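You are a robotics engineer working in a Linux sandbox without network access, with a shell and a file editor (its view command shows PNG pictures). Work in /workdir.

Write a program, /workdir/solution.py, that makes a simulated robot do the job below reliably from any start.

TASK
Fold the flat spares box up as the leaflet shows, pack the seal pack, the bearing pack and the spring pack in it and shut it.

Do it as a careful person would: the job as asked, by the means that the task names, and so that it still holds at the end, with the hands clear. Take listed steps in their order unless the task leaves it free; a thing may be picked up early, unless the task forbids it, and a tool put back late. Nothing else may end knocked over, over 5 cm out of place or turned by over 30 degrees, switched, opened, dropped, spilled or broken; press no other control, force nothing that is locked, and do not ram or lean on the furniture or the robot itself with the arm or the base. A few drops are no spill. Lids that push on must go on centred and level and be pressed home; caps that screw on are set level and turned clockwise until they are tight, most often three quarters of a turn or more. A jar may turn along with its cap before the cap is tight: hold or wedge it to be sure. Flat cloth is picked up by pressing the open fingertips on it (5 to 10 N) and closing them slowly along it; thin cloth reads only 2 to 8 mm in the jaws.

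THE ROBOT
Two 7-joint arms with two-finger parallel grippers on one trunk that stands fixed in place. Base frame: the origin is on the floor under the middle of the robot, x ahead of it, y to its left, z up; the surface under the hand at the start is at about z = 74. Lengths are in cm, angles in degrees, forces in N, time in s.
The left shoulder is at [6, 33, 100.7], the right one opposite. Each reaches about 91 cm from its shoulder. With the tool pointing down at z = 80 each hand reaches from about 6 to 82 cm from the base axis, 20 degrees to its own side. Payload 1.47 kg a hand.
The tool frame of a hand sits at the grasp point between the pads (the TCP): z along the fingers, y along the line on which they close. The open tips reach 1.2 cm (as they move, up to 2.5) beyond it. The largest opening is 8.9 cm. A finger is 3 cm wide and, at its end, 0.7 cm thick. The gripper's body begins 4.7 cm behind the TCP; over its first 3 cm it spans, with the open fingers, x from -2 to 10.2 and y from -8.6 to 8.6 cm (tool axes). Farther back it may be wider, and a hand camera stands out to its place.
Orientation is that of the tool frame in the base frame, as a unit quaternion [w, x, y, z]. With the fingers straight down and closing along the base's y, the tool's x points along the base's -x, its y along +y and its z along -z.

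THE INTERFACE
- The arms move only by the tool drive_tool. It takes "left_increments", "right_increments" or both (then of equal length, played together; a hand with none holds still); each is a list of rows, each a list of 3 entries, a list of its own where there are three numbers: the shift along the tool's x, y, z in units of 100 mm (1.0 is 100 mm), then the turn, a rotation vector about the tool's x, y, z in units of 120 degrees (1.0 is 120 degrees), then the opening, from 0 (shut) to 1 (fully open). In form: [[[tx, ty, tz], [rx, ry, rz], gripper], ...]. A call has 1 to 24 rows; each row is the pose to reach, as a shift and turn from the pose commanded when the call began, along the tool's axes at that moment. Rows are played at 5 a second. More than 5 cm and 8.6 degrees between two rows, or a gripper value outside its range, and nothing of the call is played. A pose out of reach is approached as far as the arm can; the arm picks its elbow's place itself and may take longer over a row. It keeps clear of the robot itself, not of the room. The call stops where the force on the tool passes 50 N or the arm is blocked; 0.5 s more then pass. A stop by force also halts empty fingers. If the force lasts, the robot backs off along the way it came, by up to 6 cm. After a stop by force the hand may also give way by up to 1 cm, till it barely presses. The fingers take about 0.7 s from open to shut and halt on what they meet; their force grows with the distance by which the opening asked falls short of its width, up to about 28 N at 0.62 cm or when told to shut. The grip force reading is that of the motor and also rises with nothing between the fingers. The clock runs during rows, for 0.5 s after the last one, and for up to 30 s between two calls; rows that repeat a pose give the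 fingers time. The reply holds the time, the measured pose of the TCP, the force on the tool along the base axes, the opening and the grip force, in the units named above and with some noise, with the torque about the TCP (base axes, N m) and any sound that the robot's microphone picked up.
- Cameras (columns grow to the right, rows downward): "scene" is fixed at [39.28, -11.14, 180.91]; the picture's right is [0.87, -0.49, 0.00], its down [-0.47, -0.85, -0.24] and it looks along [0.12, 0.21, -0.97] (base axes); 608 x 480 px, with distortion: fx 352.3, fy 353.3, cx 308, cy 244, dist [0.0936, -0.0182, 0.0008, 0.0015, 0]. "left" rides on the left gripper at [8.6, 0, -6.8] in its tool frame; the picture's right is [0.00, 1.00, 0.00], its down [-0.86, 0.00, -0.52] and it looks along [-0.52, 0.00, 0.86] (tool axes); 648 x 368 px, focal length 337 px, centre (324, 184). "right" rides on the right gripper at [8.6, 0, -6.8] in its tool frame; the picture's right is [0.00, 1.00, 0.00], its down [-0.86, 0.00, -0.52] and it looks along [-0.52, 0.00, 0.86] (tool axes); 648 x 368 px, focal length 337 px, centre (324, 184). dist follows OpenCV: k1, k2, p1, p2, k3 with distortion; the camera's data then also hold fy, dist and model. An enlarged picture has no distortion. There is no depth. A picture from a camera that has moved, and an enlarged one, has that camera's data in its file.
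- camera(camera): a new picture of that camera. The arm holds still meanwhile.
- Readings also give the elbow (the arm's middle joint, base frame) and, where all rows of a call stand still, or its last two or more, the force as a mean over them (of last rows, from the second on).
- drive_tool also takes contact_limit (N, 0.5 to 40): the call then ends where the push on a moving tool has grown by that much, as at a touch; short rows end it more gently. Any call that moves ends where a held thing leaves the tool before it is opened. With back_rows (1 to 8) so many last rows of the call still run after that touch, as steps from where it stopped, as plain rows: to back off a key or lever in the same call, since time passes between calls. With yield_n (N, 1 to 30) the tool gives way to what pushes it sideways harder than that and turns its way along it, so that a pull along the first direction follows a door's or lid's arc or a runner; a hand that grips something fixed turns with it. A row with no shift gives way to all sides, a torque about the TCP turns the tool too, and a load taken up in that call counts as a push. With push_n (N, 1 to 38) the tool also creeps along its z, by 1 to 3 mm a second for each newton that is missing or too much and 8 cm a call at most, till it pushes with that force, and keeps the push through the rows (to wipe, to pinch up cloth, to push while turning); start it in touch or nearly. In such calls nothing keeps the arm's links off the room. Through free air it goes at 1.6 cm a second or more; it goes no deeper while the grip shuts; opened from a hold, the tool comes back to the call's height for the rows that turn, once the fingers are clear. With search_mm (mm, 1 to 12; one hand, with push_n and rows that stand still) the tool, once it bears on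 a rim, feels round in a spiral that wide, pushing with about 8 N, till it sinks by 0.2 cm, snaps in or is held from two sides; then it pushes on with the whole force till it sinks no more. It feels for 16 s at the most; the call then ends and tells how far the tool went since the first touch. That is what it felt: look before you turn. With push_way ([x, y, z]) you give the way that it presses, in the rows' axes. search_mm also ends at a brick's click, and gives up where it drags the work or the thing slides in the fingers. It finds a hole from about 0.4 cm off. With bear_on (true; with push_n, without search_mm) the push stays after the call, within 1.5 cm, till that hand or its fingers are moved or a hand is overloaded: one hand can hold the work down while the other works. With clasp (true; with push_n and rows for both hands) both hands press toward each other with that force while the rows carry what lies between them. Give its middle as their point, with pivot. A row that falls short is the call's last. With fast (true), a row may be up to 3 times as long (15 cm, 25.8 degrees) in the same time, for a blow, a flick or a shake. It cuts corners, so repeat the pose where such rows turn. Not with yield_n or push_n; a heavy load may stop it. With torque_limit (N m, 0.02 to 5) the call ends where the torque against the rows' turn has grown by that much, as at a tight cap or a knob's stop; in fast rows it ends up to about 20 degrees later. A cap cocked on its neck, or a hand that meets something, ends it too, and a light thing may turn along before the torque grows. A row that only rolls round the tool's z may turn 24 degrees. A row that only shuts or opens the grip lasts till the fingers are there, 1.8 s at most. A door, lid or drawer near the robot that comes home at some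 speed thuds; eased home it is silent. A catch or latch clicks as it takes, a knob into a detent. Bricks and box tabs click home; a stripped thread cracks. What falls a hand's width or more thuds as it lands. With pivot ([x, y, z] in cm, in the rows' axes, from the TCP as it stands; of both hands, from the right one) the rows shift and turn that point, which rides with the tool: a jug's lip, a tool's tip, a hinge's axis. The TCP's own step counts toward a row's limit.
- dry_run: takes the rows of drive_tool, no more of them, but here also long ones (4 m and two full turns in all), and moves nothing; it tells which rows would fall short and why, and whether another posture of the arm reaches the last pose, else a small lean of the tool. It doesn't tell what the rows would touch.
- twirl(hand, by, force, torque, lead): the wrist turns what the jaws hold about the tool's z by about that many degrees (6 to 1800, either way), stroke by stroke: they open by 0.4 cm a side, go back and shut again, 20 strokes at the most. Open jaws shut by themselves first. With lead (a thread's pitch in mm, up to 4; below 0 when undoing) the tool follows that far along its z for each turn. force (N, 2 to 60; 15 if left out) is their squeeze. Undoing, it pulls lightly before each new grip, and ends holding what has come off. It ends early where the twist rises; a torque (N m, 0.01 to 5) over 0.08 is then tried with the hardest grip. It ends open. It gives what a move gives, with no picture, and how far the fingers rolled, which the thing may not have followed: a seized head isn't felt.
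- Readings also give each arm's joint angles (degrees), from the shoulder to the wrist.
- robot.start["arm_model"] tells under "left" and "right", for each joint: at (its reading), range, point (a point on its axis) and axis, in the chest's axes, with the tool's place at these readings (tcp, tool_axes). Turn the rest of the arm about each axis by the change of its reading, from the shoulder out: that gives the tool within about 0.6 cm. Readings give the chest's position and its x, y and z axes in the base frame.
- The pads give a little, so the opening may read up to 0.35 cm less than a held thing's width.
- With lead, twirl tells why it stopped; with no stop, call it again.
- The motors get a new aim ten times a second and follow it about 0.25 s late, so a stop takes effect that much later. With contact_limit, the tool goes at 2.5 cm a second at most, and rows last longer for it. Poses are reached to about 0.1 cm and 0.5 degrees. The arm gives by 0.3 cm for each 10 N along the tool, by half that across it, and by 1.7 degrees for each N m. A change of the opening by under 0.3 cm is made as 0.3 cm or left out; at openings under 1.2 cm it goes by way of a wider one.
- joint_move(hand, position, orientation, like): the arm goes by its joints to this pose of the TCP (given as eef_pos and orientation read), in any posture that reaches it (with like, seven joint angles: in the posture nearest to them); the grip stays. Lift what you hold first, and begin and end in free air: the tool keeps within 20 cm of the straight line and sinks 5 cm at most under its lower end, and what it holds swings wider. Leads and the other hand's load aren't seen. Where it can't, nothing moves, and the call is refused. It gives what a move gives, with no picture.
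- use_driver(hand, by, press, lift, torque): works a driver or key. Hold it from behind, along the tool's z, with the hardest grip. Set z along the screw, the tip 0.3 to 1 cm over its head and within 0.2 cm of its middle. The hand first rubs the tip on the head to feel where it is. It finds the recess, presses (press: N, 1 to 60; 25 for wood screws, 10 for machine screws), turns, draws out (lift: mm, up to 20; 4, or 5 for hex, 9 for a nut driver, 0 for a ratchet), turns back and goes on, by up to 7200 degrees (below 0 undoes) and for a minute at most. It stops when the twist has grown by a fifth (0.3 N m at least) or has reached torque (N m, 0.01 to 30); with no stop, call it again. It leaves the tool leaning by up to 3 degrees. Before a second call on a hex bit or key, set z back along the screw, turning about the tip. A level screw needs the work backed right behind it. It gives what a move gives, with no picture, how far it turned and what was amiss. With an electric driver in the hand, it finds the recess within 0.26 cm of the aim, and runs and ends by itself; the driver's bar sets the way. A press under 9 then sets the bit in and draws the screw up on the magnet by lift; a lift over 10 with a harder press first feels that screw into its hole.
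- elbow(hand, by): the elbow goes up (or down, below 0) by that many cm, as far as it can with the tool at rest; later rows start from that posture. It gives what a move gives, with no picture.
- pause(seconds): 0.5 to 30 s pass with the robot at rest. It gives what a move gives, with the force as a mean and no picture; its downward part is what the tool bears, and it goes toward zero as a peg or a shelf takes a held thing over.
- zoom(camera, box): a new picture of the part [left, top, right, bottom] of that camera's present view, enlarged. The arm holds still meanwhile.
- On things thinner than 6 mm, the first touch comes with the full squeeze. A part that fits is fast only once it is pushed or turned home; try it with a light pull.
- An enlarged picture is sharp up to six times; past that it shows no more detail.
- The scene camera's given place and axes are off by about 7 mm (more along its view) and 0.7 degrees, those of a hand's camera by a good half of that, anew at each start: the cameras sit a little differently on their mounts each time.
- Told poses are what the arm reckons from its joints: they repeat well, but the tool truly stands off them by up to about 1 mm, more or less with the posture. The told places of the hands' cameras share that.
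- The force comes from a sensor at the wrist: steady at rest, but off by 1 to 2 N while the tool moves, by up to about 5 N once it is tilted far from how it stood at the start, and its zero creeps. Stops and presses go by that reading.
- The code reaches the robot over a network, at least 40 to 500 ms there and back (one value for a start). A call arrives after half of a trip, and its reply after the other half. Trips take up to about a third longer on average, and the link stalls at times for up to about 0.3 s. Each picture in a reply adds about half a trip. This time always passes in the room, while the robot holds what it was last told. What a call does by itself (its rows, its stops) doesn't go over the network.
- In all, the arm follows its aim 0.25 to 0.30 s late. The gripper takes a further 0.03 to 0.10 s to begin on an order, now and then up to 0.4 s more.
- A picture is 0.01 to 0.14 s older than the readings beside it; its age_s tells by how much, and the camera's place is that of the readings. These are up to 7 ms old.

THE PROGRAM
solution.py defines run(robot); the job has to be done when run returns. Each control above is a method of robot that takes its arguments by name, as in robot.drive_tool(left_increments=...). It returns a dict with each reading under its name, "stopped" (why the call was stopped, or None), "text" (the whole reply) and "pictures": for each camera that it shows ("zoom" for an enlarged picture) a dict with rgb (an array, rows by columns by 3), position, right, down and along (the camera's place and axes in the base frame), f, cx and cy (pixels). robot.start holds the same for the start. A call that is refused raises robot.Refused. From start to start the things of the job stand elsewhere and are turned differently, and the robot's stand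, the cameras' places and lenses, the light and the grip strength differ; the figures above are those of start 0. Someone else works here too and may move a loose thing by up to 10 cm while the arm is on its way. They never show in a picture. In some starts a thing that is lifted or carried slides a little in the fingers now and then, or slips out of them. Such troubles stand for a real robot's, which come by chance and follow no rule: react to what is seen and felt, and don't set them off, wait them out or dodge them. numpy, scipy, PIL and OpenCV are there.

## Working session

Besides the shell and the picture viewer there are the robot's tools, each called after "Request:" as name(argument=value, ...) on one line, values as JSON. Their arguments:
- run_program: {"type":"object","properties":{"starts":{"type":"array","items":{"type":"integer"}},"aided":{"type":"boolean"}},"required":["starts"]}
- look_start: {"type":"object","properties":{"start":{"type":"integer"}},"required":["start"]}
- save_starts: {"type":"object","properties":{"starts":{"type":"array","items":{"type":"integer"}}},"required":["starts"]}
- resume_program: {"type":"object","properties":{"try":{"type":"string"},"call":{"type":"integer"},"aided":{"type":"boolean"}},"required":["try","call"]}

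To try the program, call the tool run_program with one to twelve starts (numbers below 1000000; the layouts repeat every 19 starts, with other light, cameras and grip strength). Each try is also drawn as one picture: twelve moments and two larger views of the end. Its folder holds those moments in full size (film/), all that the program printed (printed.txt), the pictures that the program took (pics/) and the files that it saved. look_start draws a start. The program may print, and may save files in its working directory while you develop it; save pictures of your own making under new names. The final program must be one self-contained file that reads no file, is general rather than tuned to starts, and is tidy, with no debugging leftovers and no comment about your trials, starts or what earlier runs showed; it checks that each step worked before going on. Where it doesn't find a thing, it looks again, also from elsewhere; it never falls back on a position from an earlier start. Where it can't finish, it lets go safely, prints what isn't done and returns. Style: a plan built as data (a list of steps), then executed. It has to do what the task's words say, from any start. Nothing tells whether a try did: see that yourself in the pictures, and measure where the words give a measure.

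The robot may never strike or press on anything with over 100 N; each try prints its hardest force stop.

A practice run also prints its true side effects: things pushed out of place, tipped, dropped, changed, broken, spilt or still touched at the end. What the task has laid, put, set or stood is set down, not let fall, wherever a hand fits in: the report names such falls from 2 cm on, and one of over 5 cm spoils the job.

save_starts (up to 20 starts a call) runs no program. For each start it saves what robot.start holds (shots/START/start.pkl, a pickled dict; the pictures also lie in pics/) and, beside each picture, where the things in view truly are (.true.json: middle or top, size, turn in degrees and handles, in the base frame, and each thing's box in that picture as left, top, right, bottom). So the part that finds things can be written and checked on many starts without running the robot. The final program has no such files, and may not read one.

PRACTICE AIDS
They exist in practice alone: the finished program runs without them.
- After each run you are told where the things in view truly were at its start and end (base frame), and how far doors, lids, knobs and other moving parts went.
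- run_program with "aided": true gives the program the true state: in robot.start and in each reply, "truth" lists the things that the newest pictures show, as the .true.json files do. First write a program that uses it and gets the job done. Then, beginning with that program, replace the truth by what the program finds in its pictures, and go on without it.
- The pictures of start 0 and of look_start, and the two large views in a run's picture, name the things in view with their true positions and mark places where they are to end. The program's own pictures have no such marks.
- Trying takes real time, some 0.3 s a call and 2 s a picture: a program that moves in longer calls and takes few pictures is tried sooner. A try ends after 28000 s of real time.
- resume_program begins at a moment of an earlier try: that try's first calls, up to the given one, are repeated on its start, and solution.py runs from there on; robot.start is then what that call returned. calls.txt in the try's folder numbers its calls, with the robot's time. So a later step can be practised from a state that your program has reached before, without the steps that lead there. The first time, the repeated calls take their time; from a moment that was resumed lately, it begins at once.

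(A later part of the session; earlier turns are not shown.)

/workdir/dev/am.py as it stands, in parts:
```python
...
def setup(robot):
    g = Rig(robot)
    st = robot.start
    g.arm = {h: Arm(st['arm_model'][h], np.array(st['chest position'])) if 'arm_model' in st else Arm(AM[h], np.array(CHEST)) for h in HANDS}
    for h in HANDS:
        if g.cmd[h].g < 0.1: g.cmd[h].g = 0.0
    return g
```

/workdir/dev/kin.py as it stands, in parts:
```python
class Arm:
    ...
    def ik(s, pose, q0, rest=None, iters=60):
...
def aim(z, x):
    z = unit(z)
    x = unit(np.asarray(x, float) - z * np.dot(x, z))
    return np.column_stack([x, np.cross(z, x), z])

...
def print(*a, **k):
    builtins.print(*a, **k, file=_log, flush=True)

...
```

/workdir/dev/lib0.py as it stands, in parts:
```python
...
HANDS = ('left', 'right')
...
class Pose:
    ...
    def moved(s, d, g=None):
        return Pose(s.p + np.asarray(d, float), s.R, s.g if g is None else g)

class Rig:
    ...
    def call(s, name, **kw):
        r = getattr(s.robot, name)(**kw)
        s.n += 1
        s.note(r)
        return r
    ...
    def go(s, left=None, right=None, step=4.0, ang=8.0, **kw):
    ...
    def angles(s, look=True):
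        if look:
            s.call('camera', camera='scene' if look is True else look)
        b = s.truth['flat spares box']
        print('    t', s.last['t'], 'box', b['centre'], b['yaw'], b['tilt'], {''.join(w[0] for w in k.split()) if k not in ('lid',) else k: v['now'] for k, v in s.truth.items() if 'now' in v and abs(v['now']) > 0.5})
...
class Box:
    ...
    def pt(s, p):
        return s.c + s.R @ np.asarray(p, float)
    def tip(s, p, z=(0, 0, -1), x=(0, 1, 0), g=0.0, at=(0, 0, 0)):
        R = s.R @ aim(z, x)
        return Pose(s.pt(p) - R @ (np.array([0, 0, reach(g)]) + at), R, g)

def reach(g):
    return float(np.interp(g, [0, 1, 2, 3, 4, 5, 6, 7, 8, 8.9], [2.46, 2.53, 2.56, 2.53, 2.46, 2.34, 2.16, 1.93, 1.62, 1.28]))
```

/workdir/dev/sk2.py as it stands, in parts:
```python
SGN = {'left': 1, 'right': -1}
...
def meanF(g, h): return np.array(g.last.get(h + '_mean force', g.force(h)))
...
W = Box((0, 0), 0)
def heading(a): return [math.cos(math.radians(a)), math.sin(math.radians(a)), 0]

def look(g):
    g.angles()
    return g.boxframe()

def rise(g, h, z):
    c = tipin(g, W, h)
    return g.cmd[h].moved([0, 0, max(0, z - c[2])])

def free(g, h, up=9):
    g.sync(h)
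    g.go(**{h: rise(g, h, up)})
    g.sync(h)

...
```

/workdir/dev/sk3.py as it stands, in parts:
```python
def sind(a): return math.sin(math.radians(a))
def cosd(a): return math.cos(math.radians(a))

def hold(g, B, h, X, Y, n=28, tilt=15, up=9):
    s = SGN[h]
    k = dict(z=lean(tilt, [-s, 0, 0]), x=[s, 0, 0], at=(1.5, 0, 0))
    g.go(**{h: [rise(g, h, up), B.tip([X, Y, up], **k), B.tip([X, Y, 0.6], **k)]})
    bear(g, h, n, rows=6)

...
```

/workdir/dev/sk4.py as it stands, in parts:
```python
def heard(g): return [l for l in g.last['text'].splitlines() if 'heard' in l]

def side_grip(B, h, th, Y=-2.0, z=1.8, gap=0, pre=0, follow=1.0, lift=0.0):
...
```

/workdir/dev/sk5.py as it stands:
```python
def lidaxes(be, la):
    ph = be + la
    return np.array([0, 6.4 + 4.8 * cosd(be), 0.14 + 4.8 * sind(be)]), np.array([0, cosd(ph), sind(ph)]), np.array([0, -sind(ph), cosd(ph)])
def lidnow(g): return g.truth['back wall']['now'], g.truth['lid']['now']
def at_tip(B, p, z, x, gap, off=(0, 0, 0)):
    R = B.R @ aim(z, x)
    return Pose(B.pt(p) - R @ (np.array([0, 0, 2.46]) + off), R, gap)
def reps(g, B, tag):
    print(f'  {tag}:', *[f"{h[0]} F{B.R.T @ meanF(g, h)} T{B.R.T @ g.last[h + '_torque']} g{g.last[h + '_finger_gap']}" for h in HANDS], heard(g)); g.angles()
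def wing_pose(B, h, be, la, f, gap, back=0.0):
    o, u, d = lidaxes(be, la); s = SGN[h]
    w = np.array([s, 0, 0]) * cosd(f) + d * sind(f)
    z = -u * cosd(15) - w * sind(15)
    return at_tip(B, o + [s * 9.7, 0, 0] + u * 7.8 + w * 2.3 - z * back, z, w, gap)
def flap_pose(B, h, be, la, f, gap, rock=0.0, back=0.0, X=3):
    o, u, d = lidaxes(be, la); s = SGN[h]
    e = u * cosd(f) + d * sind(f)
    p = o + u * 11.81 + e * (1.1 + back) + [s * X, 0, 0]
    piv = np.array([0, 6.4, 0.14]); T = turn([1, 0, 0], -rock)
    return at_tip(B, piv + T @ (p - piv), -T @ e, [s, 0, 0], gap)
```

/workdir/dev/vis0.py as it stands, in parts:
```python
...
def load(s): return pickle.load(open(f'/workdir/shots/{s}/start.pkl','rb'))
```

View /tmp/m.png

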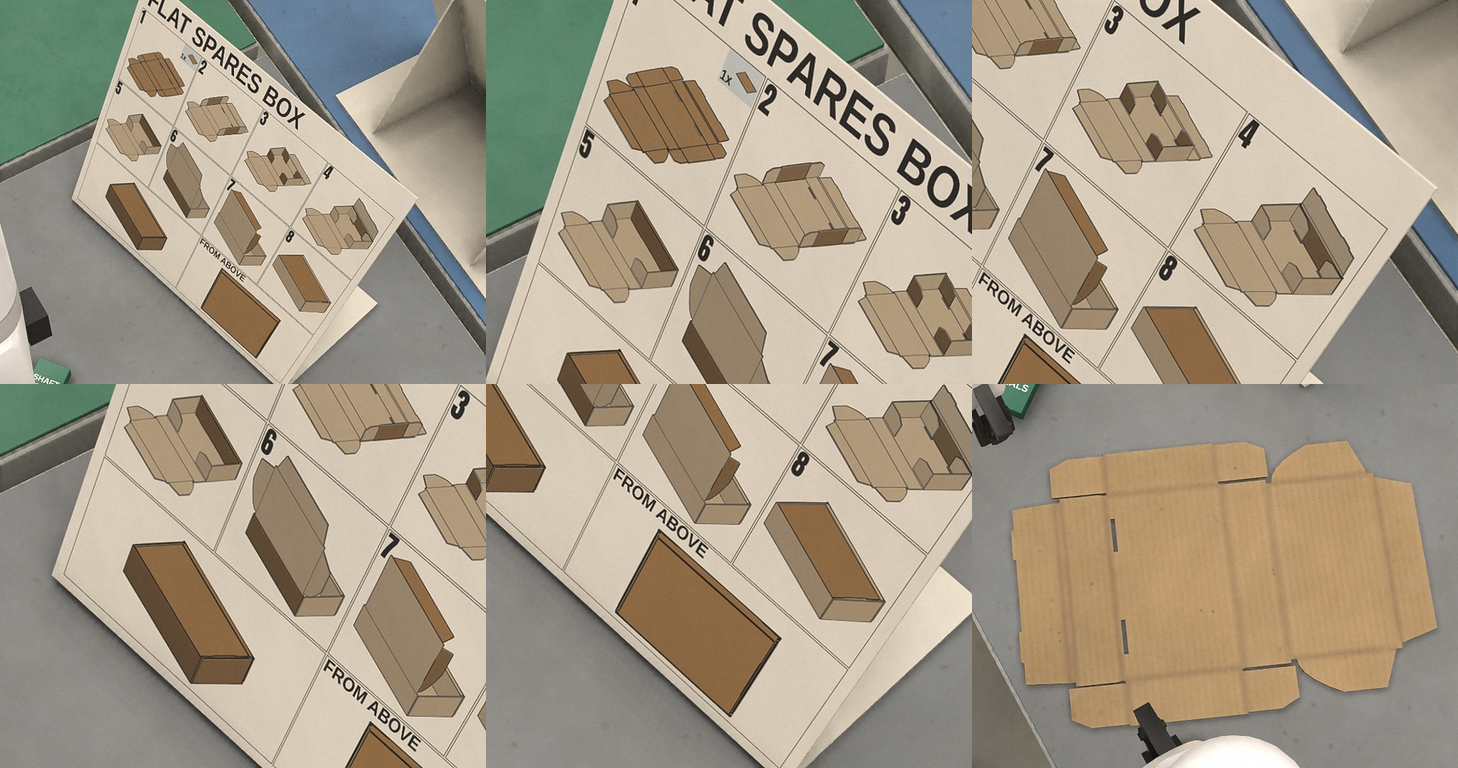

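```bash
cd /workdir/dev; cat > sk6.py <<'E'
def ear2(g, B, h, sy, over=165, side=90, z=1.2, a0=45, dwell=12):
    s = SGN[h]
    def P(a, z, extra=0):
        d = np.array([-s * sind(a), sy * cosd(a), 0]); n = np.array([s * cosd(a), sy * sind(a), 0])
        rho = np.interp(a, [0, 90, 145], [3.3, 3.3, 4.2])
        c = np.array([s * 10.15, sy * 6.06, z]) + d * rho + n * (0.14 + 1.5 * abs(cosd(a)) + 0.9 * abs(sind(a)) + extra)
        return B.tip(c, x=[s, 0, 0])
    g.go(**{h: [rise(g, h, 7), P(a0, 7), P(a0, z)]})
    g.go(**{h: [P(a, z) for a in np.linspace(a0, over, 12)] + [P(over, z)] * 2}, step=1.2)
    reps(g, B, 'ear'); g.call('pause', seconds=dwell)
    g.go(**{h: [P(a, z) for a in np.linspace(over, 75, 6)] + [P(75, 7)]}); g.angles()

def vblock(B, h, be, la, out=0.0, back=0.0, a=2.3, U=8.3, tilt=45, gap=None):
    o, u, d = lidaxes(be, la); s = SGN[h]; X = np.array([s, 0, 0.])
    gam = np.interp(be + la, [70, 150], [50, 0])
    z0 = -X * sind(tilt) + d * cosd(tilt); y = X * cosd(tilt) + d * sind(tilt)
    z = z0 * cosd(gam) - u * sind(gam); x = u * cosd(gam) + z0 * sind(gam)
    gap = a * 2 ** 0.5 if gap is None else gap
    p = o + u * U + X * (9.84 - a + out) - d * 0.14 + y * gap / 2 - z0 * (back + 1.5 * sind(gam))
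    R = B.R @ aim(z, x)
    return Pose(B.pt(p) - R[:, 2] * reach(gap), R, gap)
E
cat > e23.py <<'E'
def run(robot):
    g = setup(robot)
    B = look(g)
    ear2(g, B, 'right', 1)
    free(g, 'left', 9); g.go(left=B.tip([16, 4, 10], x=[1, 0, 0]))
    B = look(g); hold(g, B, 'right', -2.5, 0, n=15); B = look(g)
    ear2(g, B, 'left', 1)
    free(g, 'right')
    g.go(left=W.tip([42, 16, 12], x=heading(90)))
    B = look(g); h = 'right'
    k = dict(pre=0, Y=-2.5)
    g.go(right=[rise(g, h, 9), side_grip(B, h, 0, gap=3, lift=7, **k), side_grip(B, h, 0, gap=3, **k)])
    g.go(right=[side_grip(B, h, 0, **k)] * 4)
    C = Box((54, -4), 90)
    g.go(right=[side_grip(B, h, 0, lift=0.2, **k), side_grip(C, h, 0, lift=0.2, **k)] + [side_grip(C, h, 0, **k)] * 3, step=1.5); reps(g, C, 'moved')
    g.call('pause', seconds=0.5); print('calls', g.n)
    B = look(g)
    def T(be, la, U, ln, off=0.0):
        o, u, d = lidaxes(be, la)
        z = np.array([0, -sind(ln), -cosd(ln)]); n = np.array([0, -cosd(ln), sind(ln)])
        p = o + u * U - d * 0.14 + (z * 2.5 - n * (1.1 + off) if U > 15 else -n * 0.55)
        return B.tip([4, p[1], p[2]], z=z, x=[1, 0, 0])
    q = T(0, 0, 15.7, 25, 1.5)
    g.go(left=[q.moved([0, 0, 10]), q])
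    for seg in (((0, 0), (2, 1.5), (4, 3), (7, 5)), ((11, 8), (16, 12), (22, 16)), ((28, 21), (34, 26), (40, 30))):
        g.go(left=[T(*a, 15.7, 25) for a in seg + seg[-1:] * 2], step=1.5); reps(g, B, seg[-1])
    for a in ((50, 35, 12, 35), (62, 33, 8.5, 45), (72, 25, 5, 50), (82, 15, 1.5, 50), (91, 10, -0.7, 50), (94, 10, -0.7, 50)):
        g.go(left=[T(*a)] * 3, step=1.5); reps(g, B, a)
    g.call('pause', seconds=15)
    g.go(left=[T(*a) for a in ((80, 15, 1.5, 50), (66, 20, 6, 50), (54, 16, 12, 40), (50, 14, 17, 25, 2))], step=2); reps(g, B, 'rest')
    g.go(right=[side_grip(B, h, 0, gap=2, **k)] * 3); g.go(right=side_grip(B, h, 0, gap=2, lift=8, **k)); reps(g, B, 'free')
    g.go(**{h: B.tip([SGN[h] * 19, 14, 24], x=[SGN[h], 0, 0]) for h in HANDS})
    g.call('pause', seconds=0.5); print('calls', g.n)
    B = look(g); be, la = lidnow(g)
    g.go(**{h: [wing_pose(B, h, be, la, 0, 5, 7), wing_pose(B, h, be, la, 0, 5)] for h in HANDS})
    g.go(**{h: [wing_pose(B, h, be, la, 0, 0)] * 4 for h in HANDS}); reps(g, B, 'grip')
    for fs in ((8, 16, 24, 32, 40), (48, 56, 64, 72, 80, 88)):
        g.go(**{h: [wing_pose(B, h, be, la, f, 0) for f in fs + fs[-1:] * 2] for h in HANDS}); reps(g, B, fs[-1])
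    g.call('pause', seconds=10)
    g.go(**{h: [wing_pose(B, h, be, la, f, 0) for f in (80, 72, 64, 56, 50)] for h in HANDS})
    g.go(**{h: [wing_pose(B, h, be, la, 50, 2)] * 3 for h in HANDS})
    g.go(**{h: wing_pose(B, h, be, la, 50, 2, 10) for h in HANDS}); reps(g, B, 'wings')
    g.go(**{h: B.tip([SGN[h] * 20, 12, 24], x=[SGN[h], 0, 0]) for h in HANDS})
    g.call('pause', seconds=0.5); print('calls', g.n)
E
./mk.sh lib0.py kin.py am.py sk2.py sk3.py sk4.py sk5.py sk6.py e23.py; python3 -c "import ast;ast.parse(open('../solution.py').read())"
```

```text
(no output)
```

Request:
resume_program(try="027_start16", call=199, aided=true)

```text
start 16: the program ran to its end; ended at 441 s after 70 calls; force stops 0; side effects: none; picture: runs/038_start16/film.png
truly, at the start (base frame, cm): flat spares box middle [51.6, 16.2, 74.1], turned 82.0 degrees; seal pack middle [42.5, 41.0, 74.9], turned -66.0 degrees; flat spares box inside top [51.5, 16.2, 74.3], turned 82.0 degrees; bearing pack middle [46.4, -3.4, 74.9], turned 140.0 degrees; spring pack middle [44.4, -21.2, 74.9], turned -146.0 degrees; flat spares box left side middle [50.0, 3.7, 74.1], turned to 0.0 degrees (shut 90.0, open 0.0); flat spares box left back ear middle [41.3, 4.9, 74.1], turned to 0.0 degrees (shut 90.0, open 0.0); flat spares box left front ear middle [58.9, 2.6, 74.1], turned to -0.0 degrees (shut 90.0, open 0.0); flat spares box left lid wing middle [32.9, 7.1, 74.1], turned to 0.0 degrees (shut 90.0, open 0.0); flat spares box right lid wing middle [35.9, 29.9, 74.1], turned to 0.0 degrees (shut 90.0, open 0.0); flat spares box right back ear middle [44.6, 29.8, 74.1], turned to 0.0 degrees (shut 90.0, open 0.0); flat spares box lid middle [34.7, 18.5, 74.1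], turned to -0.0 degrees (shut 90.0, open 0.0); flat spares box back wall middle [42.9, 17.4, 74.1], turned to -0.0 degrees (shut 90.0, open 0.0); flat spares box lid flap middle [26.9, 19.5, 74.1], turned to -0.0 degrees (shut 90.0, open 0.0); flat spares box front wall middle [60.4, 15.0, 74.1], turned to -0.0 degrees (shut 90.0, open 0.0); flat spares box right side middle [53.3, 28.6, 74.1], turned to 0.0 degrees (shut 90.0, open 0.0)
truly, at the end (base frame, cm): flat spares box middle [54.0, -4.0, 74.2], turned 90.0 degrees; seal pack middle [42.5, 41.0, 74.9], turned -66.0 degrees; flat spares box inside top [53.9, -4.0, 74.3], turned 90.0 degrees; bearing pack middle [55.2, -32.1, 74.9], turned 90.0 degrees; spring pack middle [45.0, -34.0, 74.9], turned -90.0 degrees; flat spares box left lid wing middle [42.5, -14.9, 83.6], turned to 49.6 degrees (shut 90.0, open 0.0); flat spares box lid flap middle [37.7, -4.1, 89.6], turned to 1.3 degrees (shut 90.0, open 0.0); flat spares box lid middle [41.4, -4.1, 82.7], turned to 17.7 degrees (shut 90.0, open 0.0); flat spares box right back ear middle [48.1, 3.5, 76.6], turned to 93.8 degrees (shut 90.0, open 0.0); flat spares box left back ear middle [48.4, -11.5, 76.5], turned to 98.6 degrees (shut 90.0, open 0.0); flat spares box right side middle [54.0, 6.2, 76.6], turned to 88.7 degrees (shut 90.0, open 0.0); flat spares box left side middle [54.1, -14.1, 76.6], turned to 90.2 degrees (shut 90.0, open 0.0); flat spares box back wall middle [45.9, -4.0, 75.8], turned to 44.0 degrees (shut 90.0, open 0.0); flat spares box wall top middle [60.1, -4.0, 79.0], turned to 80.8 degrees (shut 90.0, open 0.0); flat spares box inner wall middle [59.8, -4.0, 76.7], turned to 98.2 degrees (shut 90.0, open 0.0); flat spares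 box front wall middle [60.5, -4.0, 76.6], turned to 89.5 degrees (shut 90.0, open 0.0)
truly, parts that move: flat spares box left side turns from 90 (shut) to 0 (open) degrees: 0 at the start, 0 to 90.2 on the way, 90.2 at the end; flat spares box left back ear turns from 90 (shut) to 0 (open) degrees: 0 at the start, 0 to 165.1 on the way, 98.6 at the end; flat spares box left front ear turns from 90 (shut) to 0 (open) degrees: -0 at the start, -0 to 89.6 on the way, 89.6 at the end; flat spares box left lid wing turns from 90 (shut) to 0 (open) degrees: 0 at the start, 0 to 87.2 on the way, 49.6 at the end; flat spares box right lid wing turns from 90 (shut) to 0 (open) degrees: 0 at the start, 0 to 50.1 on the way, 50.1 at the end; flat spares box right back ear turns from 90 (shut) to 0 (open) degrees: 0 at the start, 0 to 157 on the way, 93.8 at the end; flat spares box lid turns from 90 (shut) to 0 (open) degrees: -0 at the start, -0.1 to 34.7 on the way, 17.7 at the end; flat spares box back wall turns from 90 (shut) to 0 (open) degrees: -0 at the start, -0 to 85.1 on the way, 44 at the end
```

```bash
cd /workdir; cat > dev/lg2 <<'E'
#!/bin/bash
/workdir/dev/lg | sed -E "s/'(wt|iw|rs|ls|fw|lfe|rfe)': [0-9.]+,? ?//g; s/ +/ /g; s/'//g" | cut -c1-200
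E
chmod +x dev/lg2; dev/lg2
```

```text
runs/038_start16
 t 307.4 box [54.7, -6.4, 74.1] 90.0 0 {rbe: 77.6, lbe: 79.2, }
 ear: l F[ 1.01 1.29 30.82] T[ 0.12 -0.28 0.06] g0.0 r F[ 0.46 0.37 -0.02] T[-0.04 0.01 0.02] g0.0 []
 t 313.2 box [54.7, -6.4, 74.1] 90.0 0 {rbe: 77.6, lbe: 165.1, }
 t 328.1 box [54.7, -6.4, 74.1] 90.0 0 {rbe: 77.6, lbe: 98.8, }
 t 331.2 box [54.3, -6.2, 74.2] 90.0 0 {rbe: 77.6, lbe: 98.7, }
 t 335.3 box [54.5, -6.1, 74.1] 90.0 0 {rbe: 77.6, lbe: 98.7, }
 ear: l F[-2.74 5.78 1.35] T[-0.52 -0.17 -0.29] g0.0 r F[ 0.17 -0.92 13.73] T[ 0.59 0.58 -0.23] g0.0 []
 t 340.6 box [54.7, -6.0, 74.1] 90.0 0 {rbe: 157.0, lbe: 98.7, }
 t 355.6 box [54.7, -6.0, 74.1] 90.0 0 {rbe: 94.0, lbe: 98.7, }
 t 358.5 box [54.6, -6.0, 74.2] 90.0 0 {rbe: 94.0, lbe: 98.7, }
 moved: l F[0.14 0.25 0.52] T[-0.05 0.02 0. ] g0.0 r F[-0.26 -0.01 0.22] T[-0.04 -0.13 -0.01] g0.27 []
 t 365.9 box [54.0, -3.9, 74.2] 90.0 0 {rbe: 93.9, lbe: 98.7, }
calls 27
 t 367.1 box [54.0, -3.9, 74.2] 90.0 0 {rbe: 93.9, lbe: 98.7, }
 (7, 5): l F[0.42 3.51 0.44] T[-0.11 -0.08 0.05] g0.0 r F[-1.18 -2.63 -0.24] T[-0.02 -0.06 -0.12] g0.32 []
 t 372.2 box [54.2, -4.0, 74.2] 90.0 0 {rbe: 93.9, bw: 6.3, lbe: 98.7, lid: 6.0}
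 (22, 16): l F[-0.48 2.65 0.49] T[-0.1 -0.08 0.04] g0.0 r F[-0.3 -1.67 -0.08] T[ 0.05 -0.15 -0.27] g0.32 []
 t 374.8 box [54.1, -3.9, 74.2] 89.0 0 {rbe: 93.9, bw: 22.9, lbe: 98.7, lid: 14.6, lf: 3.3}
 (40, 30): l F[-0.62 1.67 0.41] T[-0.07 -0.07 0.04] g0.0 r F[-0.15 -0.96 0.24] T[ 0.06 -0.12 -0.15] g0.32 []
 t 377.8 box [54.1, -3.9, 74.2] 90.0 0 {rbe: 93.9, bw: 53.7, lbe: 98.7, lid: 12.7, lf: 3.2}
 (50, 35, 12, 35): l F[-0.93 1.84 0.76] T[-0.09 -0.09 0.07] g0.0 r F[-0.23 -0.85 0.06] T[ 0.08 -0.11 -0.11] g0.32 []
 t 379.5 box [54.1, -3.9, 74.2] 90.0 0 {rbe: 93.9, bw: 68.1, lbe: 98.7, lid: 11.3, lf: 2.0}
 (62, 33, 8.5, 45): l F[-1.26 1.96 1.09] T[-0.05 -0.13 0.13] g0.0 r F[-0.28 -0.76 -0.19] T[ 0.05 -0.1 -0.11] g0.32 []
 t 381.2 box [54.1, -3.9, 74.2] 90.0 0 {rbe: 93.9, bw: 60.3, lbe: 98.7, lid: 34.7, lf: 1.4}
 (72, 25, 5, 50): l F[-1.52 2.67 1.86] T[-0.06 -0.1 0.13] g0.0 r F[-0.28 -0.87 -0.3 ] T[ 0.08 -0.08 -0.11] g0.32 []
 t 383.0 box [54.1, -3.9, 74.2] 90.0 0 {rbe: 93.9, bw: 66.7, lbe: 98.7, lid: 33.2, lf: 1.3}
 (82, 15, 1.5, 50): l F[-0.84 4.02 3.09] T[-0.06 -0.09 0.13] g0.0 r F[-0.5 -1.74 -0.56] T[ 0.02 -0.08 -0.16] g0.32 []
 t 384.7 box [54.1, -4.0, 74.2] 90.0 0 {rbe: 93.9, bw: 75.2, lbe: 98.7, lid: 28.2, lf: 1.3}
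 (91, 10, -0.7, 50): l F[-1.08 4.27 1.83] T[-0.04 -0.12 0.11] g0.0 r F[-0.54 -2.42 -0.55] T[-0.03 -0.07 -0.28] g0.32 []
 t 386.3 box [54.3, -3.9, 74.2] 89.0 0 {rbe: 93.9, bw: 82.9, lbe: 98.7, lid: 18.6, lf: 1.3}
 (94, 10, -0.7, 50): l F[-0.75 4.57 1.28] T[-0.05 -0.12 0.12] g0.0 r F[-0.49 -2.82 -0.43] T[-0.02 -0.06 -0.34] g0.32 []
 t 387.6 box [54.3, -3.9, 74.2] 89.0 0 {rbe: 93.9, bw: 84.9, lbe: 98.7, lid: 18.6, lf: 1.3}
 rest: l F[-0.4 0.8 0.7] T[-0.06 -0.07 0.03] g0.0 r F[-0.3 0.4 0.7] T[0.11 0.03 0.02] g0.27 []
 t 406.3 box [54.0, -4.0, 74.2] 90.0 0 {rbe: 93.8, bw: 44.3, lbe: 98.7, lid: 17.7, lf: 1.3}
 free: l F[-0.6 0.6 0.8] T[-0.03 -0.08 0.03] g0.0 r F[-0.2 -0. 0. ] T[-0.01 -0.03 0.01] g2.01 []
 t 408.8 box [54.0, -4.0, 74.2] 90.0 0 {rbe: 93.8, bw: 44.2, lbe: 98.7, lid: 17.6, lf: 1.3}
calls 55
 t 413.2 box [54.0, -4.0, 74.2] 90.0 0 {rbe: 93.8, bw: 44.3, lbe: 98.7, lid: 17.6, lf: 1.3}
 grip: l F[-0.92 0.67 0.94] T[ 0.01 -0.24 0.13] g0.27 r F[ 0.39 -0.39 -1.51] T[-0.03 0.03 -0.03] g0.27 []
 t 417.1 box [54.0, -4.0, 74.2] 90.0 0 {rbe: 93.8, bw: 44.5, lbe: 98.7, lid: 17.4, lf: 1.3}
 40: l F[-0.25 0.34 1.01] T[ 0.04 -0.01 0.1 ] g0.32 r F[-0.01 -0.29 -1.51] T[-0.06 0.05 -0.13] g0.32 []
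 t 420.1 box [54.1, -3.9, 74.2] 90.0 0 {rbe: 93.8, bw: 44.8, lbe: 98.6, lid: 16.7, rlw: 39.9, llw: 39.3, lf: 1.3}
 88: l F[-0.4 0.52 1.22] T[-0.02 0.04 0.09] g0.32 r F[ 0.12 0.07 -1.05] T[-0.03 -0.03 -0.11] g0.32 []
 t 422.4 box [54.1, -4.0, 74.2] 91.0 0 {rbe: 93.8, bw: 44.0, lbe: 98.6, lid: 17.7, rlw: 39.9, llw: 87.2, lf: 1.3}
 wings: l F[-0.3 -0. 0.7] T[ 0.03 -0.08 0.01] g2.01 r F[ 0.3 -0.1 -1.4] T[-0.03 -0. -0.01] g2.01 []
 t 437.3 box [54.0, -4.0, 74.2] 90.0 0 {rbe: 93.8, bw: 44.0, lbe: 98.6, lid: 17.7, rlw: 50.1, llw: 49.6, lf: 1.3}
calls 70
```

```bash
cd /workdir/dev; python3 - <<'E'
import re
s=open('sk6.py').read()
s=s.replace("gam = np.interp(be + la, [70, 150], [50, 0])","gam = np.interp(be + la, [62, 150], [65, 0])").replace("x = u * cosd(gam) + z0 * sind(gam)","x = -u * cosd(gam) - z0 * sind(gam)")
open('sk6.py','w').write(s)
E
cat > e24.py <<'E'
def run(robot):
    g = setup(robot)
    print(g.arm['left'].lim.tolist())
    B = look(g); be, la = lidnow(g)
    def V(*a, **k): return {h: vblock(B, h, *a, **k) for h in HANDS}
    def way(L, **k): g.go(**{h: [q[h] for q in L] for h in HANDS}, **k)
    way([V(be, la, out=4, back=4), V(be, la, out=1.5, back=1)]); reps(g, B, 'near'); print(g.last['left_joint angles'], g.last['right_joint angles'])
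    for a, out in (((60, 20), 1.5), ((75, 25), 1.3), ((86, 35), 0.6), ((90, 45), -0.1), ((90, 55), -0.15), ((90, 62), -0.15), ((90, 67), -0.15), ((90, 71), -0.15)):
        way([V(*a, out=out)] * 3, step=1.5); reps(g, B, a)
    print(g.last['left_joint angles'], g.last['right_joint angles'])
    g.call('camera', camera='left'); g.call('pause', seconds=0.5); print('calls', g.n)
    way([V(90, 71, out=-0.15, tilt=t) for t in (35, 25, 15, 15, 15)]); reps(g, B, 'upright')
    for la in (76, 81, 86, 90):
        way([V(90, la, out=-0.15, tilt=15, gap=0.0)] * 3, step=1); reps(g, B, la)
    g.go(**{h: g.cmd[h].moved([0, 0, 7]) for h in HANDS}, step=1); reps(g, B, 'off')
    g.call('pause', seconds=10); reps(g, B, 'later')
    g.call('camera', camera='left'); g.call('pause', seconds=0.5); print('calls', g.n)
E
./mk.sh lib0.py kin.py am.py sk2.py sk3.py sk4.py sk5.py sk6.py e24.py; tail -3 ../runs/038_start16/calls.txt
```

```text
267 437.4 s camera
268 439.5 s drive_tool
269 440.6 s pause
```

Request:
resume_program(try="038_start16", call=269, aided=true)

```text
start 16: the program ran to its end; ended at 478 s after 37 calls; force stops 1, the hardest at 51 N; side effects: none; picture: runs/039_start16/film.png
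truly, at the start (base frame, cm): flat spares box middle [51.6, 16.2, 74.1], turned 82.0 degrees; seal pack middle [42.5, 41.0, 74.9], turned -66.0 degrees; flat spares box inside top [51.5, 16.2, 74.3], turned 82.0 degrees; bearing pack middle [46.4, -3.4, 74.9], turned 140.0 degrees; spring pack middle [44.4, -21.2, 74.9], turned -146.0 degrees; flat spares box left side middle [50.0, 3.7, 74.1], turned to 0.0 degrees (shut 90.0, open 0.0); flat spares box left back ear middle [41.3, 4.9, 74.1], turned to 0.0 degrees (shut 90.0, open 0.0); flat spares box left front ear middle [58.9, 2.6, 74.1], turned to -0.0 degrees (shut 90.0, open 0.0); flat spares box left lid wing middle [32.9, 7.1, 74.1], turned to 0.0 degrees (shut 90.0, open 0.0); flat spares box right lid wing middle [35.9, 29.9, 74.1], turned to 0.0 degrees (shut 90.0, open 0.0); flat spares box right back ear middle [44.6, 29.8, 74.1], turned to 0.0 degrees (shut 90.0, open 0.0); flat spares box lid middle [34.7, 18.5, 74.1], turned to -0.0 degrees (shut 90.0, open 0.0); flat spares box back wall middle [42.9, 17.4, 74.1], turned to -0.0 degrees (shut 90.0, open 0.0); flat spares box lid flap middle [26.9, 19.5, 74.1], turned to -0.0 degrees (shut 90.0, open 0.0); flat spares box front wall middle [60.4, 15.0, 74.1], turned to -0.0 degrees (shut 90.0, open 0.0); flat spares box right side middle [53.3, 28.6, 74.1], turned to 0.0 degrees (shut 90.0, open 0.0)
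truly, at the end (base frame, cm): flat spares box middle [73.3, -6.0, 74.1], turned 86.0 degrees; seal pack middle [42.5, 41.0, 74.9], turned -66.0 degrees; flat spares box inside top [73.1, -6.0, 74.3], turned 86.0 degrees; bearing pack middle [55.2, -32.1, 74.9], turned 90.0 degrees; spring pack middle [45.0, -34.0, 74.9], turned -90.0 degrees; flat spares box left lid wing middle [61.1, -16.1, 83.6], turned to 50.4 degrees (shut 90.0, open 0.0); flat spares box right lid wing middle [62.5, 5.5, 83.6], turned to 51.0 degrees (shut 90.0, open 0.0); flat spares box lid flap middle [57.0, -4.9, 89.7], turned to 1.3 degrees (shut 90.0, open 0.0); flat spares box lid middle [60.7, -5.2, 82.7], turned to 17.5 degrees (shut 90.0, open 0.0); flat spares box left back ear middle [67.1, -13.1, 76.5], turned to 98.1 degrees (shut 90.0, open 0.0); flat spares box right back ear middle [67.8, 1.9, 76.6], turned to 93.4 degrees (shut 90.0, open 0.0); flat spares box back wall middle [65.1, -5.5, 75.8], turned to 44.5 degrees (shut 90.0, open 0.0); flat spares box left side middle [72.6, -16.1, 76.6], turned to 90.2 degrees (shut 90.0, open 0.0); flat spares box right side middle [73.9, 4.2, 76.6], turned to 88.7 degrees (shut 90.0, open 0.0); flat spares box wall top middle [79.4, -6.4, 79.0], turned to 80.8 degrees (shut 90.0, open 0.0); flat spares box inner wall middle [79.0, -6.4, 76.7], turned to 98.2 degrees (shut 90.0, open 0.0)
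truly, parts that move: flat spares box left side turns from 90 (shut) to 0 (open) degrees: 0 at the start, 0 to 90.2 on the way, 90.2 at the end; flat spares box left back ear turns from 90 (shut) to 0 (open) degrees: 0 at the start, 0 to 165.1 on the way, 98.1 at the end; flat spares box left front ear turns from 90 (shut) to 0 (open) degrees: -0 at the start, -0 to 89.6 on the way, 89.6 at the end; flat spares box left lid wing turns from 90 (shut) to 0 (open) degrees: 0 at the start, 0 to 87.2 on the way, 50.4 at the end; flat spares box right lid wing turns from 90 (shut) to 0 (open) degrees: 0 at the start, 0 to 88.2 on the way, 51 at the end; flat spares box right back ear turns from 90 (shut) to 0 (open) degrees: 0 at the start, 0 to 157 on the way, 93.4 at the end; flat spares box lid turns from 90 (shut) to 0 (open) degrees: -0 at the start, -0.1 to 34.7 on the way, 17.5 at the end; flat spares box back wall turns from 90 (shut) to 0 (open) degrees: -0 at the start, -0 to 85.1 on the way, 44.5 at the end
```

```bash
cd /workdir; dev/lg2 | sed -E 's/(rbe|lbe): [0-9.]+,? ?//g'
```

```text
runs/039_start16
[[-175.0, 175.0], [-116.0, 118.0], [-175.0, 175.0], [-3.0, 181.0], [-175.0, 175.0], [-95.0, 178.0], [-175.0, 175.0]]
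 t 440.6 box [54.0, -4.0, 74.2] 90.0 0 {rlw: 50.1, llw: 49.6, lf: 1.3, lid: 17.7, bw: 44.0, }
 stopped: [right hand out of reach, approached as far as the arm can: row 7 (row 7: joint 4 at its end (1 is at the shoulder); short by 2.0 cm and 7.0 degrees)]
 near: l F[-0.8 0.5 1. ] T[ 0. -0.14 0.11] g2.84 r F[ 0.4 -1. -1.7] T[ 0. -0.04 0.01] g2.81 []
 t 442.8 box [54.0, -4.0, 74.2] 90.0 0 {rlw: 50.1, llw: 49.6, lf: 1.3, lid: 17.7, bw: 44.0, }
[159.5, 71.2, -98.3, 169.7, 115.1, 42.2, 94.1] [28.0, -38.7, -6.2, 180.9, 24.6, 0.7, 117.3]
 (60, 20): l F[0.95 0.87 0.75] T[ 0.04 -0.22 0.14] g3.25 r F[-1.22 -1.63 -2.19] T[-0.07 -0.07 -0.08] g3.25 []
 t 445.1 box [56.7, -4.4, 74.2] 91.0 0 {rlw: 50.3, llw: 62.0, lf: 1.2, lid: 18.9, bw: 50.2, }
 (75, 25): l F[-0.39 0.43 0.82] T[ 0. -0.19 0.14] g3.28 r F[ 0.83 -1.6 -2.85] T[-0.01 -0.1 0.01] g3.25 []
 t 447.1 box [61.4, -4.0, 74.2] 91.0 0 {rlw: 53.7, llw: 54.3, lf: 1.2, lid: 19.0, bw: 50.6, }
 (86, 35): l F[0.37 0.04 0.83] T[ 0.04 -0.25 0.13] g3.28 r F[ 0.18 -1.95 -2.96] T[ 0.02 -0.15 0.04] g3.25 []
 t 448.8 box [66.8, -3.9, 74.2] 91.0 0 {rlw: 57.9, llw: 54.6, lf: 1.2, lid: 19.0, bw: 45.7, }
 (90, 45): l F[0.16 0.12 0.61] T[ 0.04 -0.22 0.11] g3.28 r F[ 0.74 -2.1 -2.99] T[ 0.03 -0.16 0.08] g3.25 []
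 t 450.4 box [70.7, -4.0, 74.2] 91.0 0 {rlw: 51.6, llw: 50.4, lf: 1.2, lid: 16.7, bw: 40.1, }
 (90, 55): l F[-1.16 0.26 0.89] T[ 0.02 -0.21 0.1 ] g3.25 r F[ 1.98 -2.13 -3.16] T[ 0.02 -0.18 0.11] g3.2 []
 t 451.9 box [70.9, -4.0, 74.1] 90.0 0 {rlw: 51.1, llw: 50.4, lf: 1.2, lid: 16.7, bw: 40.2, }
 (90, 62): l F[-1.14 0.12 0.98] T[ 0.01 -0.22 0.1 ] g3.25 r F[ 2.23 -1.96 -3.21] T[ 0.01 -0.17 0.09] g3.2 []
 t 453.3 box [70.9, -4.0, 74.1] 90.0 0 {rlw: 51.1, llw: 50.4, lf: 1.2, lid: 16.7, bw: 40.6, }
 (90, 67): l F[-1.17 0.12 0.84] T[ 0.02 -0.22 0.08] g3.25 r F[ 2.38 -1.98 -3. ] T[ 0.04 -0.13 0.09] g3.2 []
 t 454.6 box [71.0, -4.0, 74.1] 90.0 0 {rlw: 51.1, llw: 50.4, lf: 1.2, lid: 16.7, bw: 41.2, }
 (90, 71): l F[-1.03 0.03 0.9 ] T[ 0.02 -0.2 0.05] g3.25 r F[ 2.27 -1.98 -3.06] T[ 0.08 -0.12 0.12] g3.2 []
 t 455.9 box [71.0, -4.0, 74.1] 90.0 0 {rlw: 51.1, llw: 50.4, lf: 1.2, lid: 16.7, bw: 41.6, }
[81.3, 49.3, -71.7, 125.5, 111.1, 74.1, 120.9] [123.8, -44.0, -111.1, 134.2, 27.1, 10.6, 145.0]
calls 21
 upright: l F[22.11 0.77 0.81] T[-0.04 1.4 -0.28] g3.25 r F[-22.13 -0.98 -1.91] T[ 0.06 -1.52 0.27] g3.2 []
 t 459.5 box [71.2, -4.0, 74.3] 90.0 1 {rlw: 51.0, llw: 50.4, lid: 16.7, bw: 42.7, }
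 stopped: [right hand out of reach, approached as far as the arm can: row 2 (row 2: joint 1, 7 at its end (1 is at the shoulder); short by 1.1 cm and 3.0 degrees)]
 76: l F[35. 0.1 0.9] T[-0.11 2.34 -0.29] g0.0 r F[-34.3 -0.8 -1.5] T[ 0.18 -2.52 0.32] g0.0 []
 t 460.6 box [71.9, -5.1, 74.3] 89.0 1 {rlw: 51.0, llw: 50.4, lf: 2.1, lid: 17.1, bw: 43.9, }
 stopped: [right hand out of reach, approached as far as the arm can: row 1 (row 1: joint 1, 7 at its end (1 is at the shoulder); short by 0.8 cm and 2.0 degrees)]
 81: l F[39.7 0.7 2.1] T[-0.15 2.76 -0.25] g0.0 r F[-38.8 -0.6 -1.5] T[ 0.1 -2.85 0.39] g0.0 []
 t 461.6 box [72.4, -5.7, 74.4] 88.0 2 {rlw: 51.0, llw: 50.4, lf: 4.1, lid: 17.4, bw: 41.9, }
 stopped: [right hand out of reach, approached as far as the arm can: row 1 (row 1: joint 1, 7 at its end (1 is at the shoulder); short by 0.8 cm and 3.0 degrees)]
 86: l F[48.3 -0.4 2.5] T[-0.17 3.35 -0.13] g0.0 r F[-47. 0.3 -1.8] T[ 0.06 -3.28 0.3 ] g0.0 []
 t 462.5 box [73.1, -6.4, 74.5] 87.0 2 {rlw: 51.0, llw: 50.4, lf: 6.1, lid: 18.3, bw: 39.2, }
 stopped: stopped in row 2 (left hand): the force on the tool passed its limit a [right hand out of reach, approached as far as the arm can: row 1 (row 1: joint 1, 7 at its end (1 is at the shoulder);
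 90: l F[0.2 0.6 1.1] T[-0.02 -0.09 0.02] g0.0 r F[-0.4 -0.9 -1.2] T[ 0.08 -0.09 0.05] g0.0 []
 t 463.6 box [72.8, -6.1, 74.1] 86.0 0 {rlw: 51.0, llw: 50.4, lf: 1.3, lid: 17.7, bw: 41.4, }
 off: l F[-0.5 0.2 0.8] T[-0.01 -0.1 0.02] g0.0 r F[ 0.9 -0.9 -1.7] T[0.06 0.01 0.01] g0.0 []
 t 465.7 box [73.3, -6.0, 74.1] 86.0 0 {rlw: 51.0, llw: 50.4, lf: 1.3, lid: 17.5, bw: 44.5, }
 later: l F[-0.38 0.12 0.82] T[ 0.02 -0.1 0.01] g0.0 r F[ 0.92 -0.79 -1.69] T[0.03 0. 0.01] g0.0 []
 t 476.5 box [73.3, -6.0, 74.1] 86.0 0 {rlw: 51.0, llw: 50.4, lf: 1.3, lid: 17.5, bw: 44.5, }
calls 37
```

```bash
cd /workdir/dev; cat am.py | cut -c1-300; cat >> sk6.py <<'E'

def clasp_pose(B, h, be, la, out=0.0, gap=4.5, U=8.0, D=0.3, yaw=0):
    o, u, d = lidaxes(be, la); s = SGN[h]; X = np.array([s, 0, 0.])
    R = B.R @ aim(-X * cosd(yaw) - u * sind(yaw), -d)
    return Pose(B.pt(o + u * U + d * D + X * (9.84 + out)) - R[:, 2] * reach(gap), R, gap)
E
cat lib0.py kin.py am.py sk2.py sk3.py sk4.py sk5.py sk6.py > /tmp/t.py; cat >> /tmp/t.py <<'E'
import pickle
print = builtins.print
S = pickle.load(open('/workdir/shots/16/start.pkl','rb'))
arms = {h: Arm(S['arm_model'][h], np.array(S['chest position'])) for h in HANDS}
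rng = np.random.default_rng(0)
for c in ((54,-4),(54,0)):
  B = Box(c, 90)
  for yaw in (0, 25):
   for h in HANDS:
    A = arms[h]; found = []
    path = [clasp_pose(B, h, *a, yaw=yaw) for a in ((44,18),(60,22),(75,30),(86,42),(90,55),(90,75))]
    for k in range(25):
        q0 = rng.uniform(A.lim[:,0], A.lim[:,1]) * [0.5,0.4,0.3,0.8,0.8,0.8,0.9]
        qs=[]; q=q0; bad=0
        for P in path:
            q, e = A.ik(P, q, rest=np.zeros(7), iters=100); qs.append(q); bad=max(bad,e)
        if bad<0.1:
            qs=np.array(qs); m=np.minimum(qs-A.lim[:,0],A.lim[:,1]-qs).min()
            found.append((m,qs[0],qs[-1]))
    found.sort(key=lambda t:-t[0])
    for f in found[:1]: print(c,yaw,h,len(found),round(f[0]),f[1].round(),f[2].round())
E
cd /tmp; python3 /tmp/t.py
```

```text
AM = {'left': {'at': [66.74, -37.21, -38.65, 126.4, -22.19, 84.65, -143.68], 'range': [[-175.0, 175.0], [-116.0, 118.0], [-175.0, 175.0], [-3.0, 181.0], [-175.0, 175.0], [-95.0, 178.0], [-175.0, 175.0]], 'point': [[6.0, 33.0, 0.0], [6.0, 33.0, 0.0], [-1.0, 49.28, 23.33], [3.3, 47.58, 25.81], [33.03,
CHEST = [0.01, 0.01, 100.71]

def setup(robot):
    g = Rig(robot)
    st = robot.start
    g.arm = {h: Arm(st['arm_model'][h], np.array(st['chest position'])) if 'arm_model' in st else Arm(AM[h], np.array(CHEST)) for h in HANDS}
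    for h in HANDS:
        if g.cmd[h].g < 0.1: g.cmd[h].g = 0.0
    return g
```

```bash
cd /tmp; sed -i 's/^import pickle$/import pickle, sys/; s/^print = builtins.print$/print = builtins.print/' t.py; python3 - <<'E'
s=open('/tmp/t.py').read()
s=s.replace("    found.sort(key","    if not found: print(c,yaw,h,'none',bad)\n    found.sort(key")
s=s.replace("        if bad<0.1:","        if k<3: print('   ',round(bad,2),qs[0].round(),qs[-1].round())\n        if bad<0.3:")
open('/tmp/t.py','w').write(s)
E
python3 t.py | head -40
```

```text
    115.92 [ 173.  -41.  -78.   -1. -129.  141.  109.] [ 173.  -49.  -37.   -1. -116.  160.  173.]
    13.5 [ 101.  116.  -58.  140. -114.  135. -173.] [  69.  116.  -78.  112. -141.  136. -101.]
    3.51 [   7.   59.   -7.  123.  -86.  -93. -120.] [  8.  82. -12.  70. -79. -93.  15.]
(54, -4) 0 left none 53.45821198548737
    5.0 [-18.  29.   5. 138.  76.  91.  75.] [-15.  50.   6. 106.  78.  90. 173.]
    162.83 [173.  97.  89.  -1. 115. 167. 173.] [ 140. -108. -102.   60. -173.  -68.   54.]
    5.0 [-18.  29.   5. 138.  76.  91.  75.] [-15.  50.   6. 106.  78.  90. 173.]
(54, -4) 0 right none 10.97944289115743
    15.44 [ 115.  -64. -123.  145. -104.  -18. -118.] [ 166. -102. -107.   25. -173.  -87.   54.]
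    15.2 [ 104.  -72. -112.  160.  -37.   -6. -173.] [ 137. -114.  -69.   85.  -54.   87.  -92.]
    57.1 [-173. -114.  -49.  179.   97.  -93. -173.] [-172. -106.   17.   15.   90.  -93. -173.]
(54, -4) 25 left none 7.097670802710124
    8.4 [ -5.   2.   0. 155.  88.  67.  84.] [ -3.  61.  -5.  78.  65. 107. 173.]
    15.81 [  79.  -84. -111.  159.  -49.   19. -173.] [ 131. -114.  -66.   83.  -54.   97.  -92.]
    30.83 [  -1.    2.   -4.  155.   88.   67. -173.] [ -14.   61.   11.   79.   55.  100. -155.]
(54, -4) 25 right none 8.398502771447403
    31.52 [ 107. -114.  -83.  121.  121.  -61.    4.] [ 150. -114.  -39.   94.  104.  -78.  101.]
    4.85 [-13.  29.   6. 140.  82.  89.  74.] [-12.  50.   8. 107.  81.  87. 173.]
    4.46 [   1.   59.   -7.  123.  -93.  -93. -120.] [  3.  82. -11.  70. -84. -93.  14.]
(54, 0) 0 left none 4.464664337174496
    4.86 [-13.  29.   6. 140.  82.  89.  74.] [-12.  50.   8. 107.  81.  87. 173.]
    11.67 [  74. -114. -122.  144.  -51.   45. -173.] [ 106. -114. -103.  112.  -35.   49. -103.]
    28.76 [  92.  116.  -57.  141. -115.  144.  173.] [  59.   94.  -71.  121. -173.  146.  173.]
(54, 0) 0 right none 4.469388051480347
    8.68 [  4.   2.   0. 155.  96.  64.  84.] [ -0.  60.  -4.  79.  67. 104. 173.]
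    69.58 [  45.  116.   27.   -1.   71.  156. -120.] [  8. 116.  21.  -1.  70. 127. -99.]
    30.86 [   6.    2.   -2.  155.   96.   64. -173.] [ -10.   61.   11.   80.   57.   96. -155.]
(54, 0) 25 left none 25.711033673658182
    15.32 [  91.  -77. -112.  160.  -43.    6. -173.] [ 134. -114.  -68.   85.  -53.   92.  -92.]
    9.34 [  -2.   35.   -6.  145.  -85.  -71. -119.] [  4.  93. -16.  34. -91. -93.  35.]
    8.68 [  3.   2.   1. 155.  96.  64.  84.] [ -0.  60.  -4.  79.  67. 104. 173.]
(54, 0) 25 right none 163.4169090972648
```

```bash
cd /workdir/dev; cat >> sk6.py <<'E'

def pin_pose(B, h, be, la, out=0.0, U=8.8, deep=2.5, psi=None):
    o, u, d = lidaxes(be, la); s = SGN[h]; X = np.array([s, 0, 0.])
    psi = np.interp(be + la, [62, 160], [58, 20]) if psi is None else psi
    z = d * cosd(psi) - u * sind(psi)
    return B.tip(o + u * U + z * deep + X * (9.84 + 1.5 + out), z=z, x=X)
E
cat > e25.py <<'E'
def run(robot):
    g = setup(robot)
    B = look(g); be, la = lidnow(g)
    def V(*a, **k): return {h: pin_pose(B, h, *a, **k) for h in HANDS}
    def way(L, **k):
        r = g.go(**{h: [q[h] for q in L] for h in HANDS}, **k)
        assert not r['stopped'] and 'out of reach' not in r['text']
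    def rep(t):
        print(f'  {t}:', *[f"{h[0]} F{(B.R.T @ meanF(g, h)).round(1)}" for h in HANDS], heard(g)); g.angles()
    way([V(be, la, out=4, deep=-3), V(be, la, out=3)]); rep('near'); print(g.last['left_joint angles'], g.last['right_joint angles'])
    way([V(be, la, out=o) for o in (2, 1.2, 0.6, 0.2, 0.2, 0.2)]); rep('in')
    for out in np.arange(0, -1, -0.15):
        way([V(be, la, out=out)] * 3); rep(round(out, 2))
        if (meanF(g, 'left') - meanF(g, 'right')) @ B.R[:, 0] / 2 > 10: break
    for a in ((45, 32), (48, 46), (60, 54), (76, 56), (88, 58), (92, 63), (92, 67), (92, 70)):
        way([V(*a, out=out)] * 3, step=1.0); rep(a)
    g.call('camera', camera='left'); g.call('pause', seconds=0.5); print('calls', g.n)
    way([V(92, 70, out=o) for o in (0.3, 1, 2, 2)]); rep('off')
    g.call('pause', seconds=5); rep('later')
    g.call('camera', camera='left'); g.call('pause', seconds=0.5); print('calls', g.n)
E
./mk.sh lib0.py kin.py am.py sk2.py sk3.py sk4.py sk5.py sk6.py e25.py
```

```text
(no output)
```

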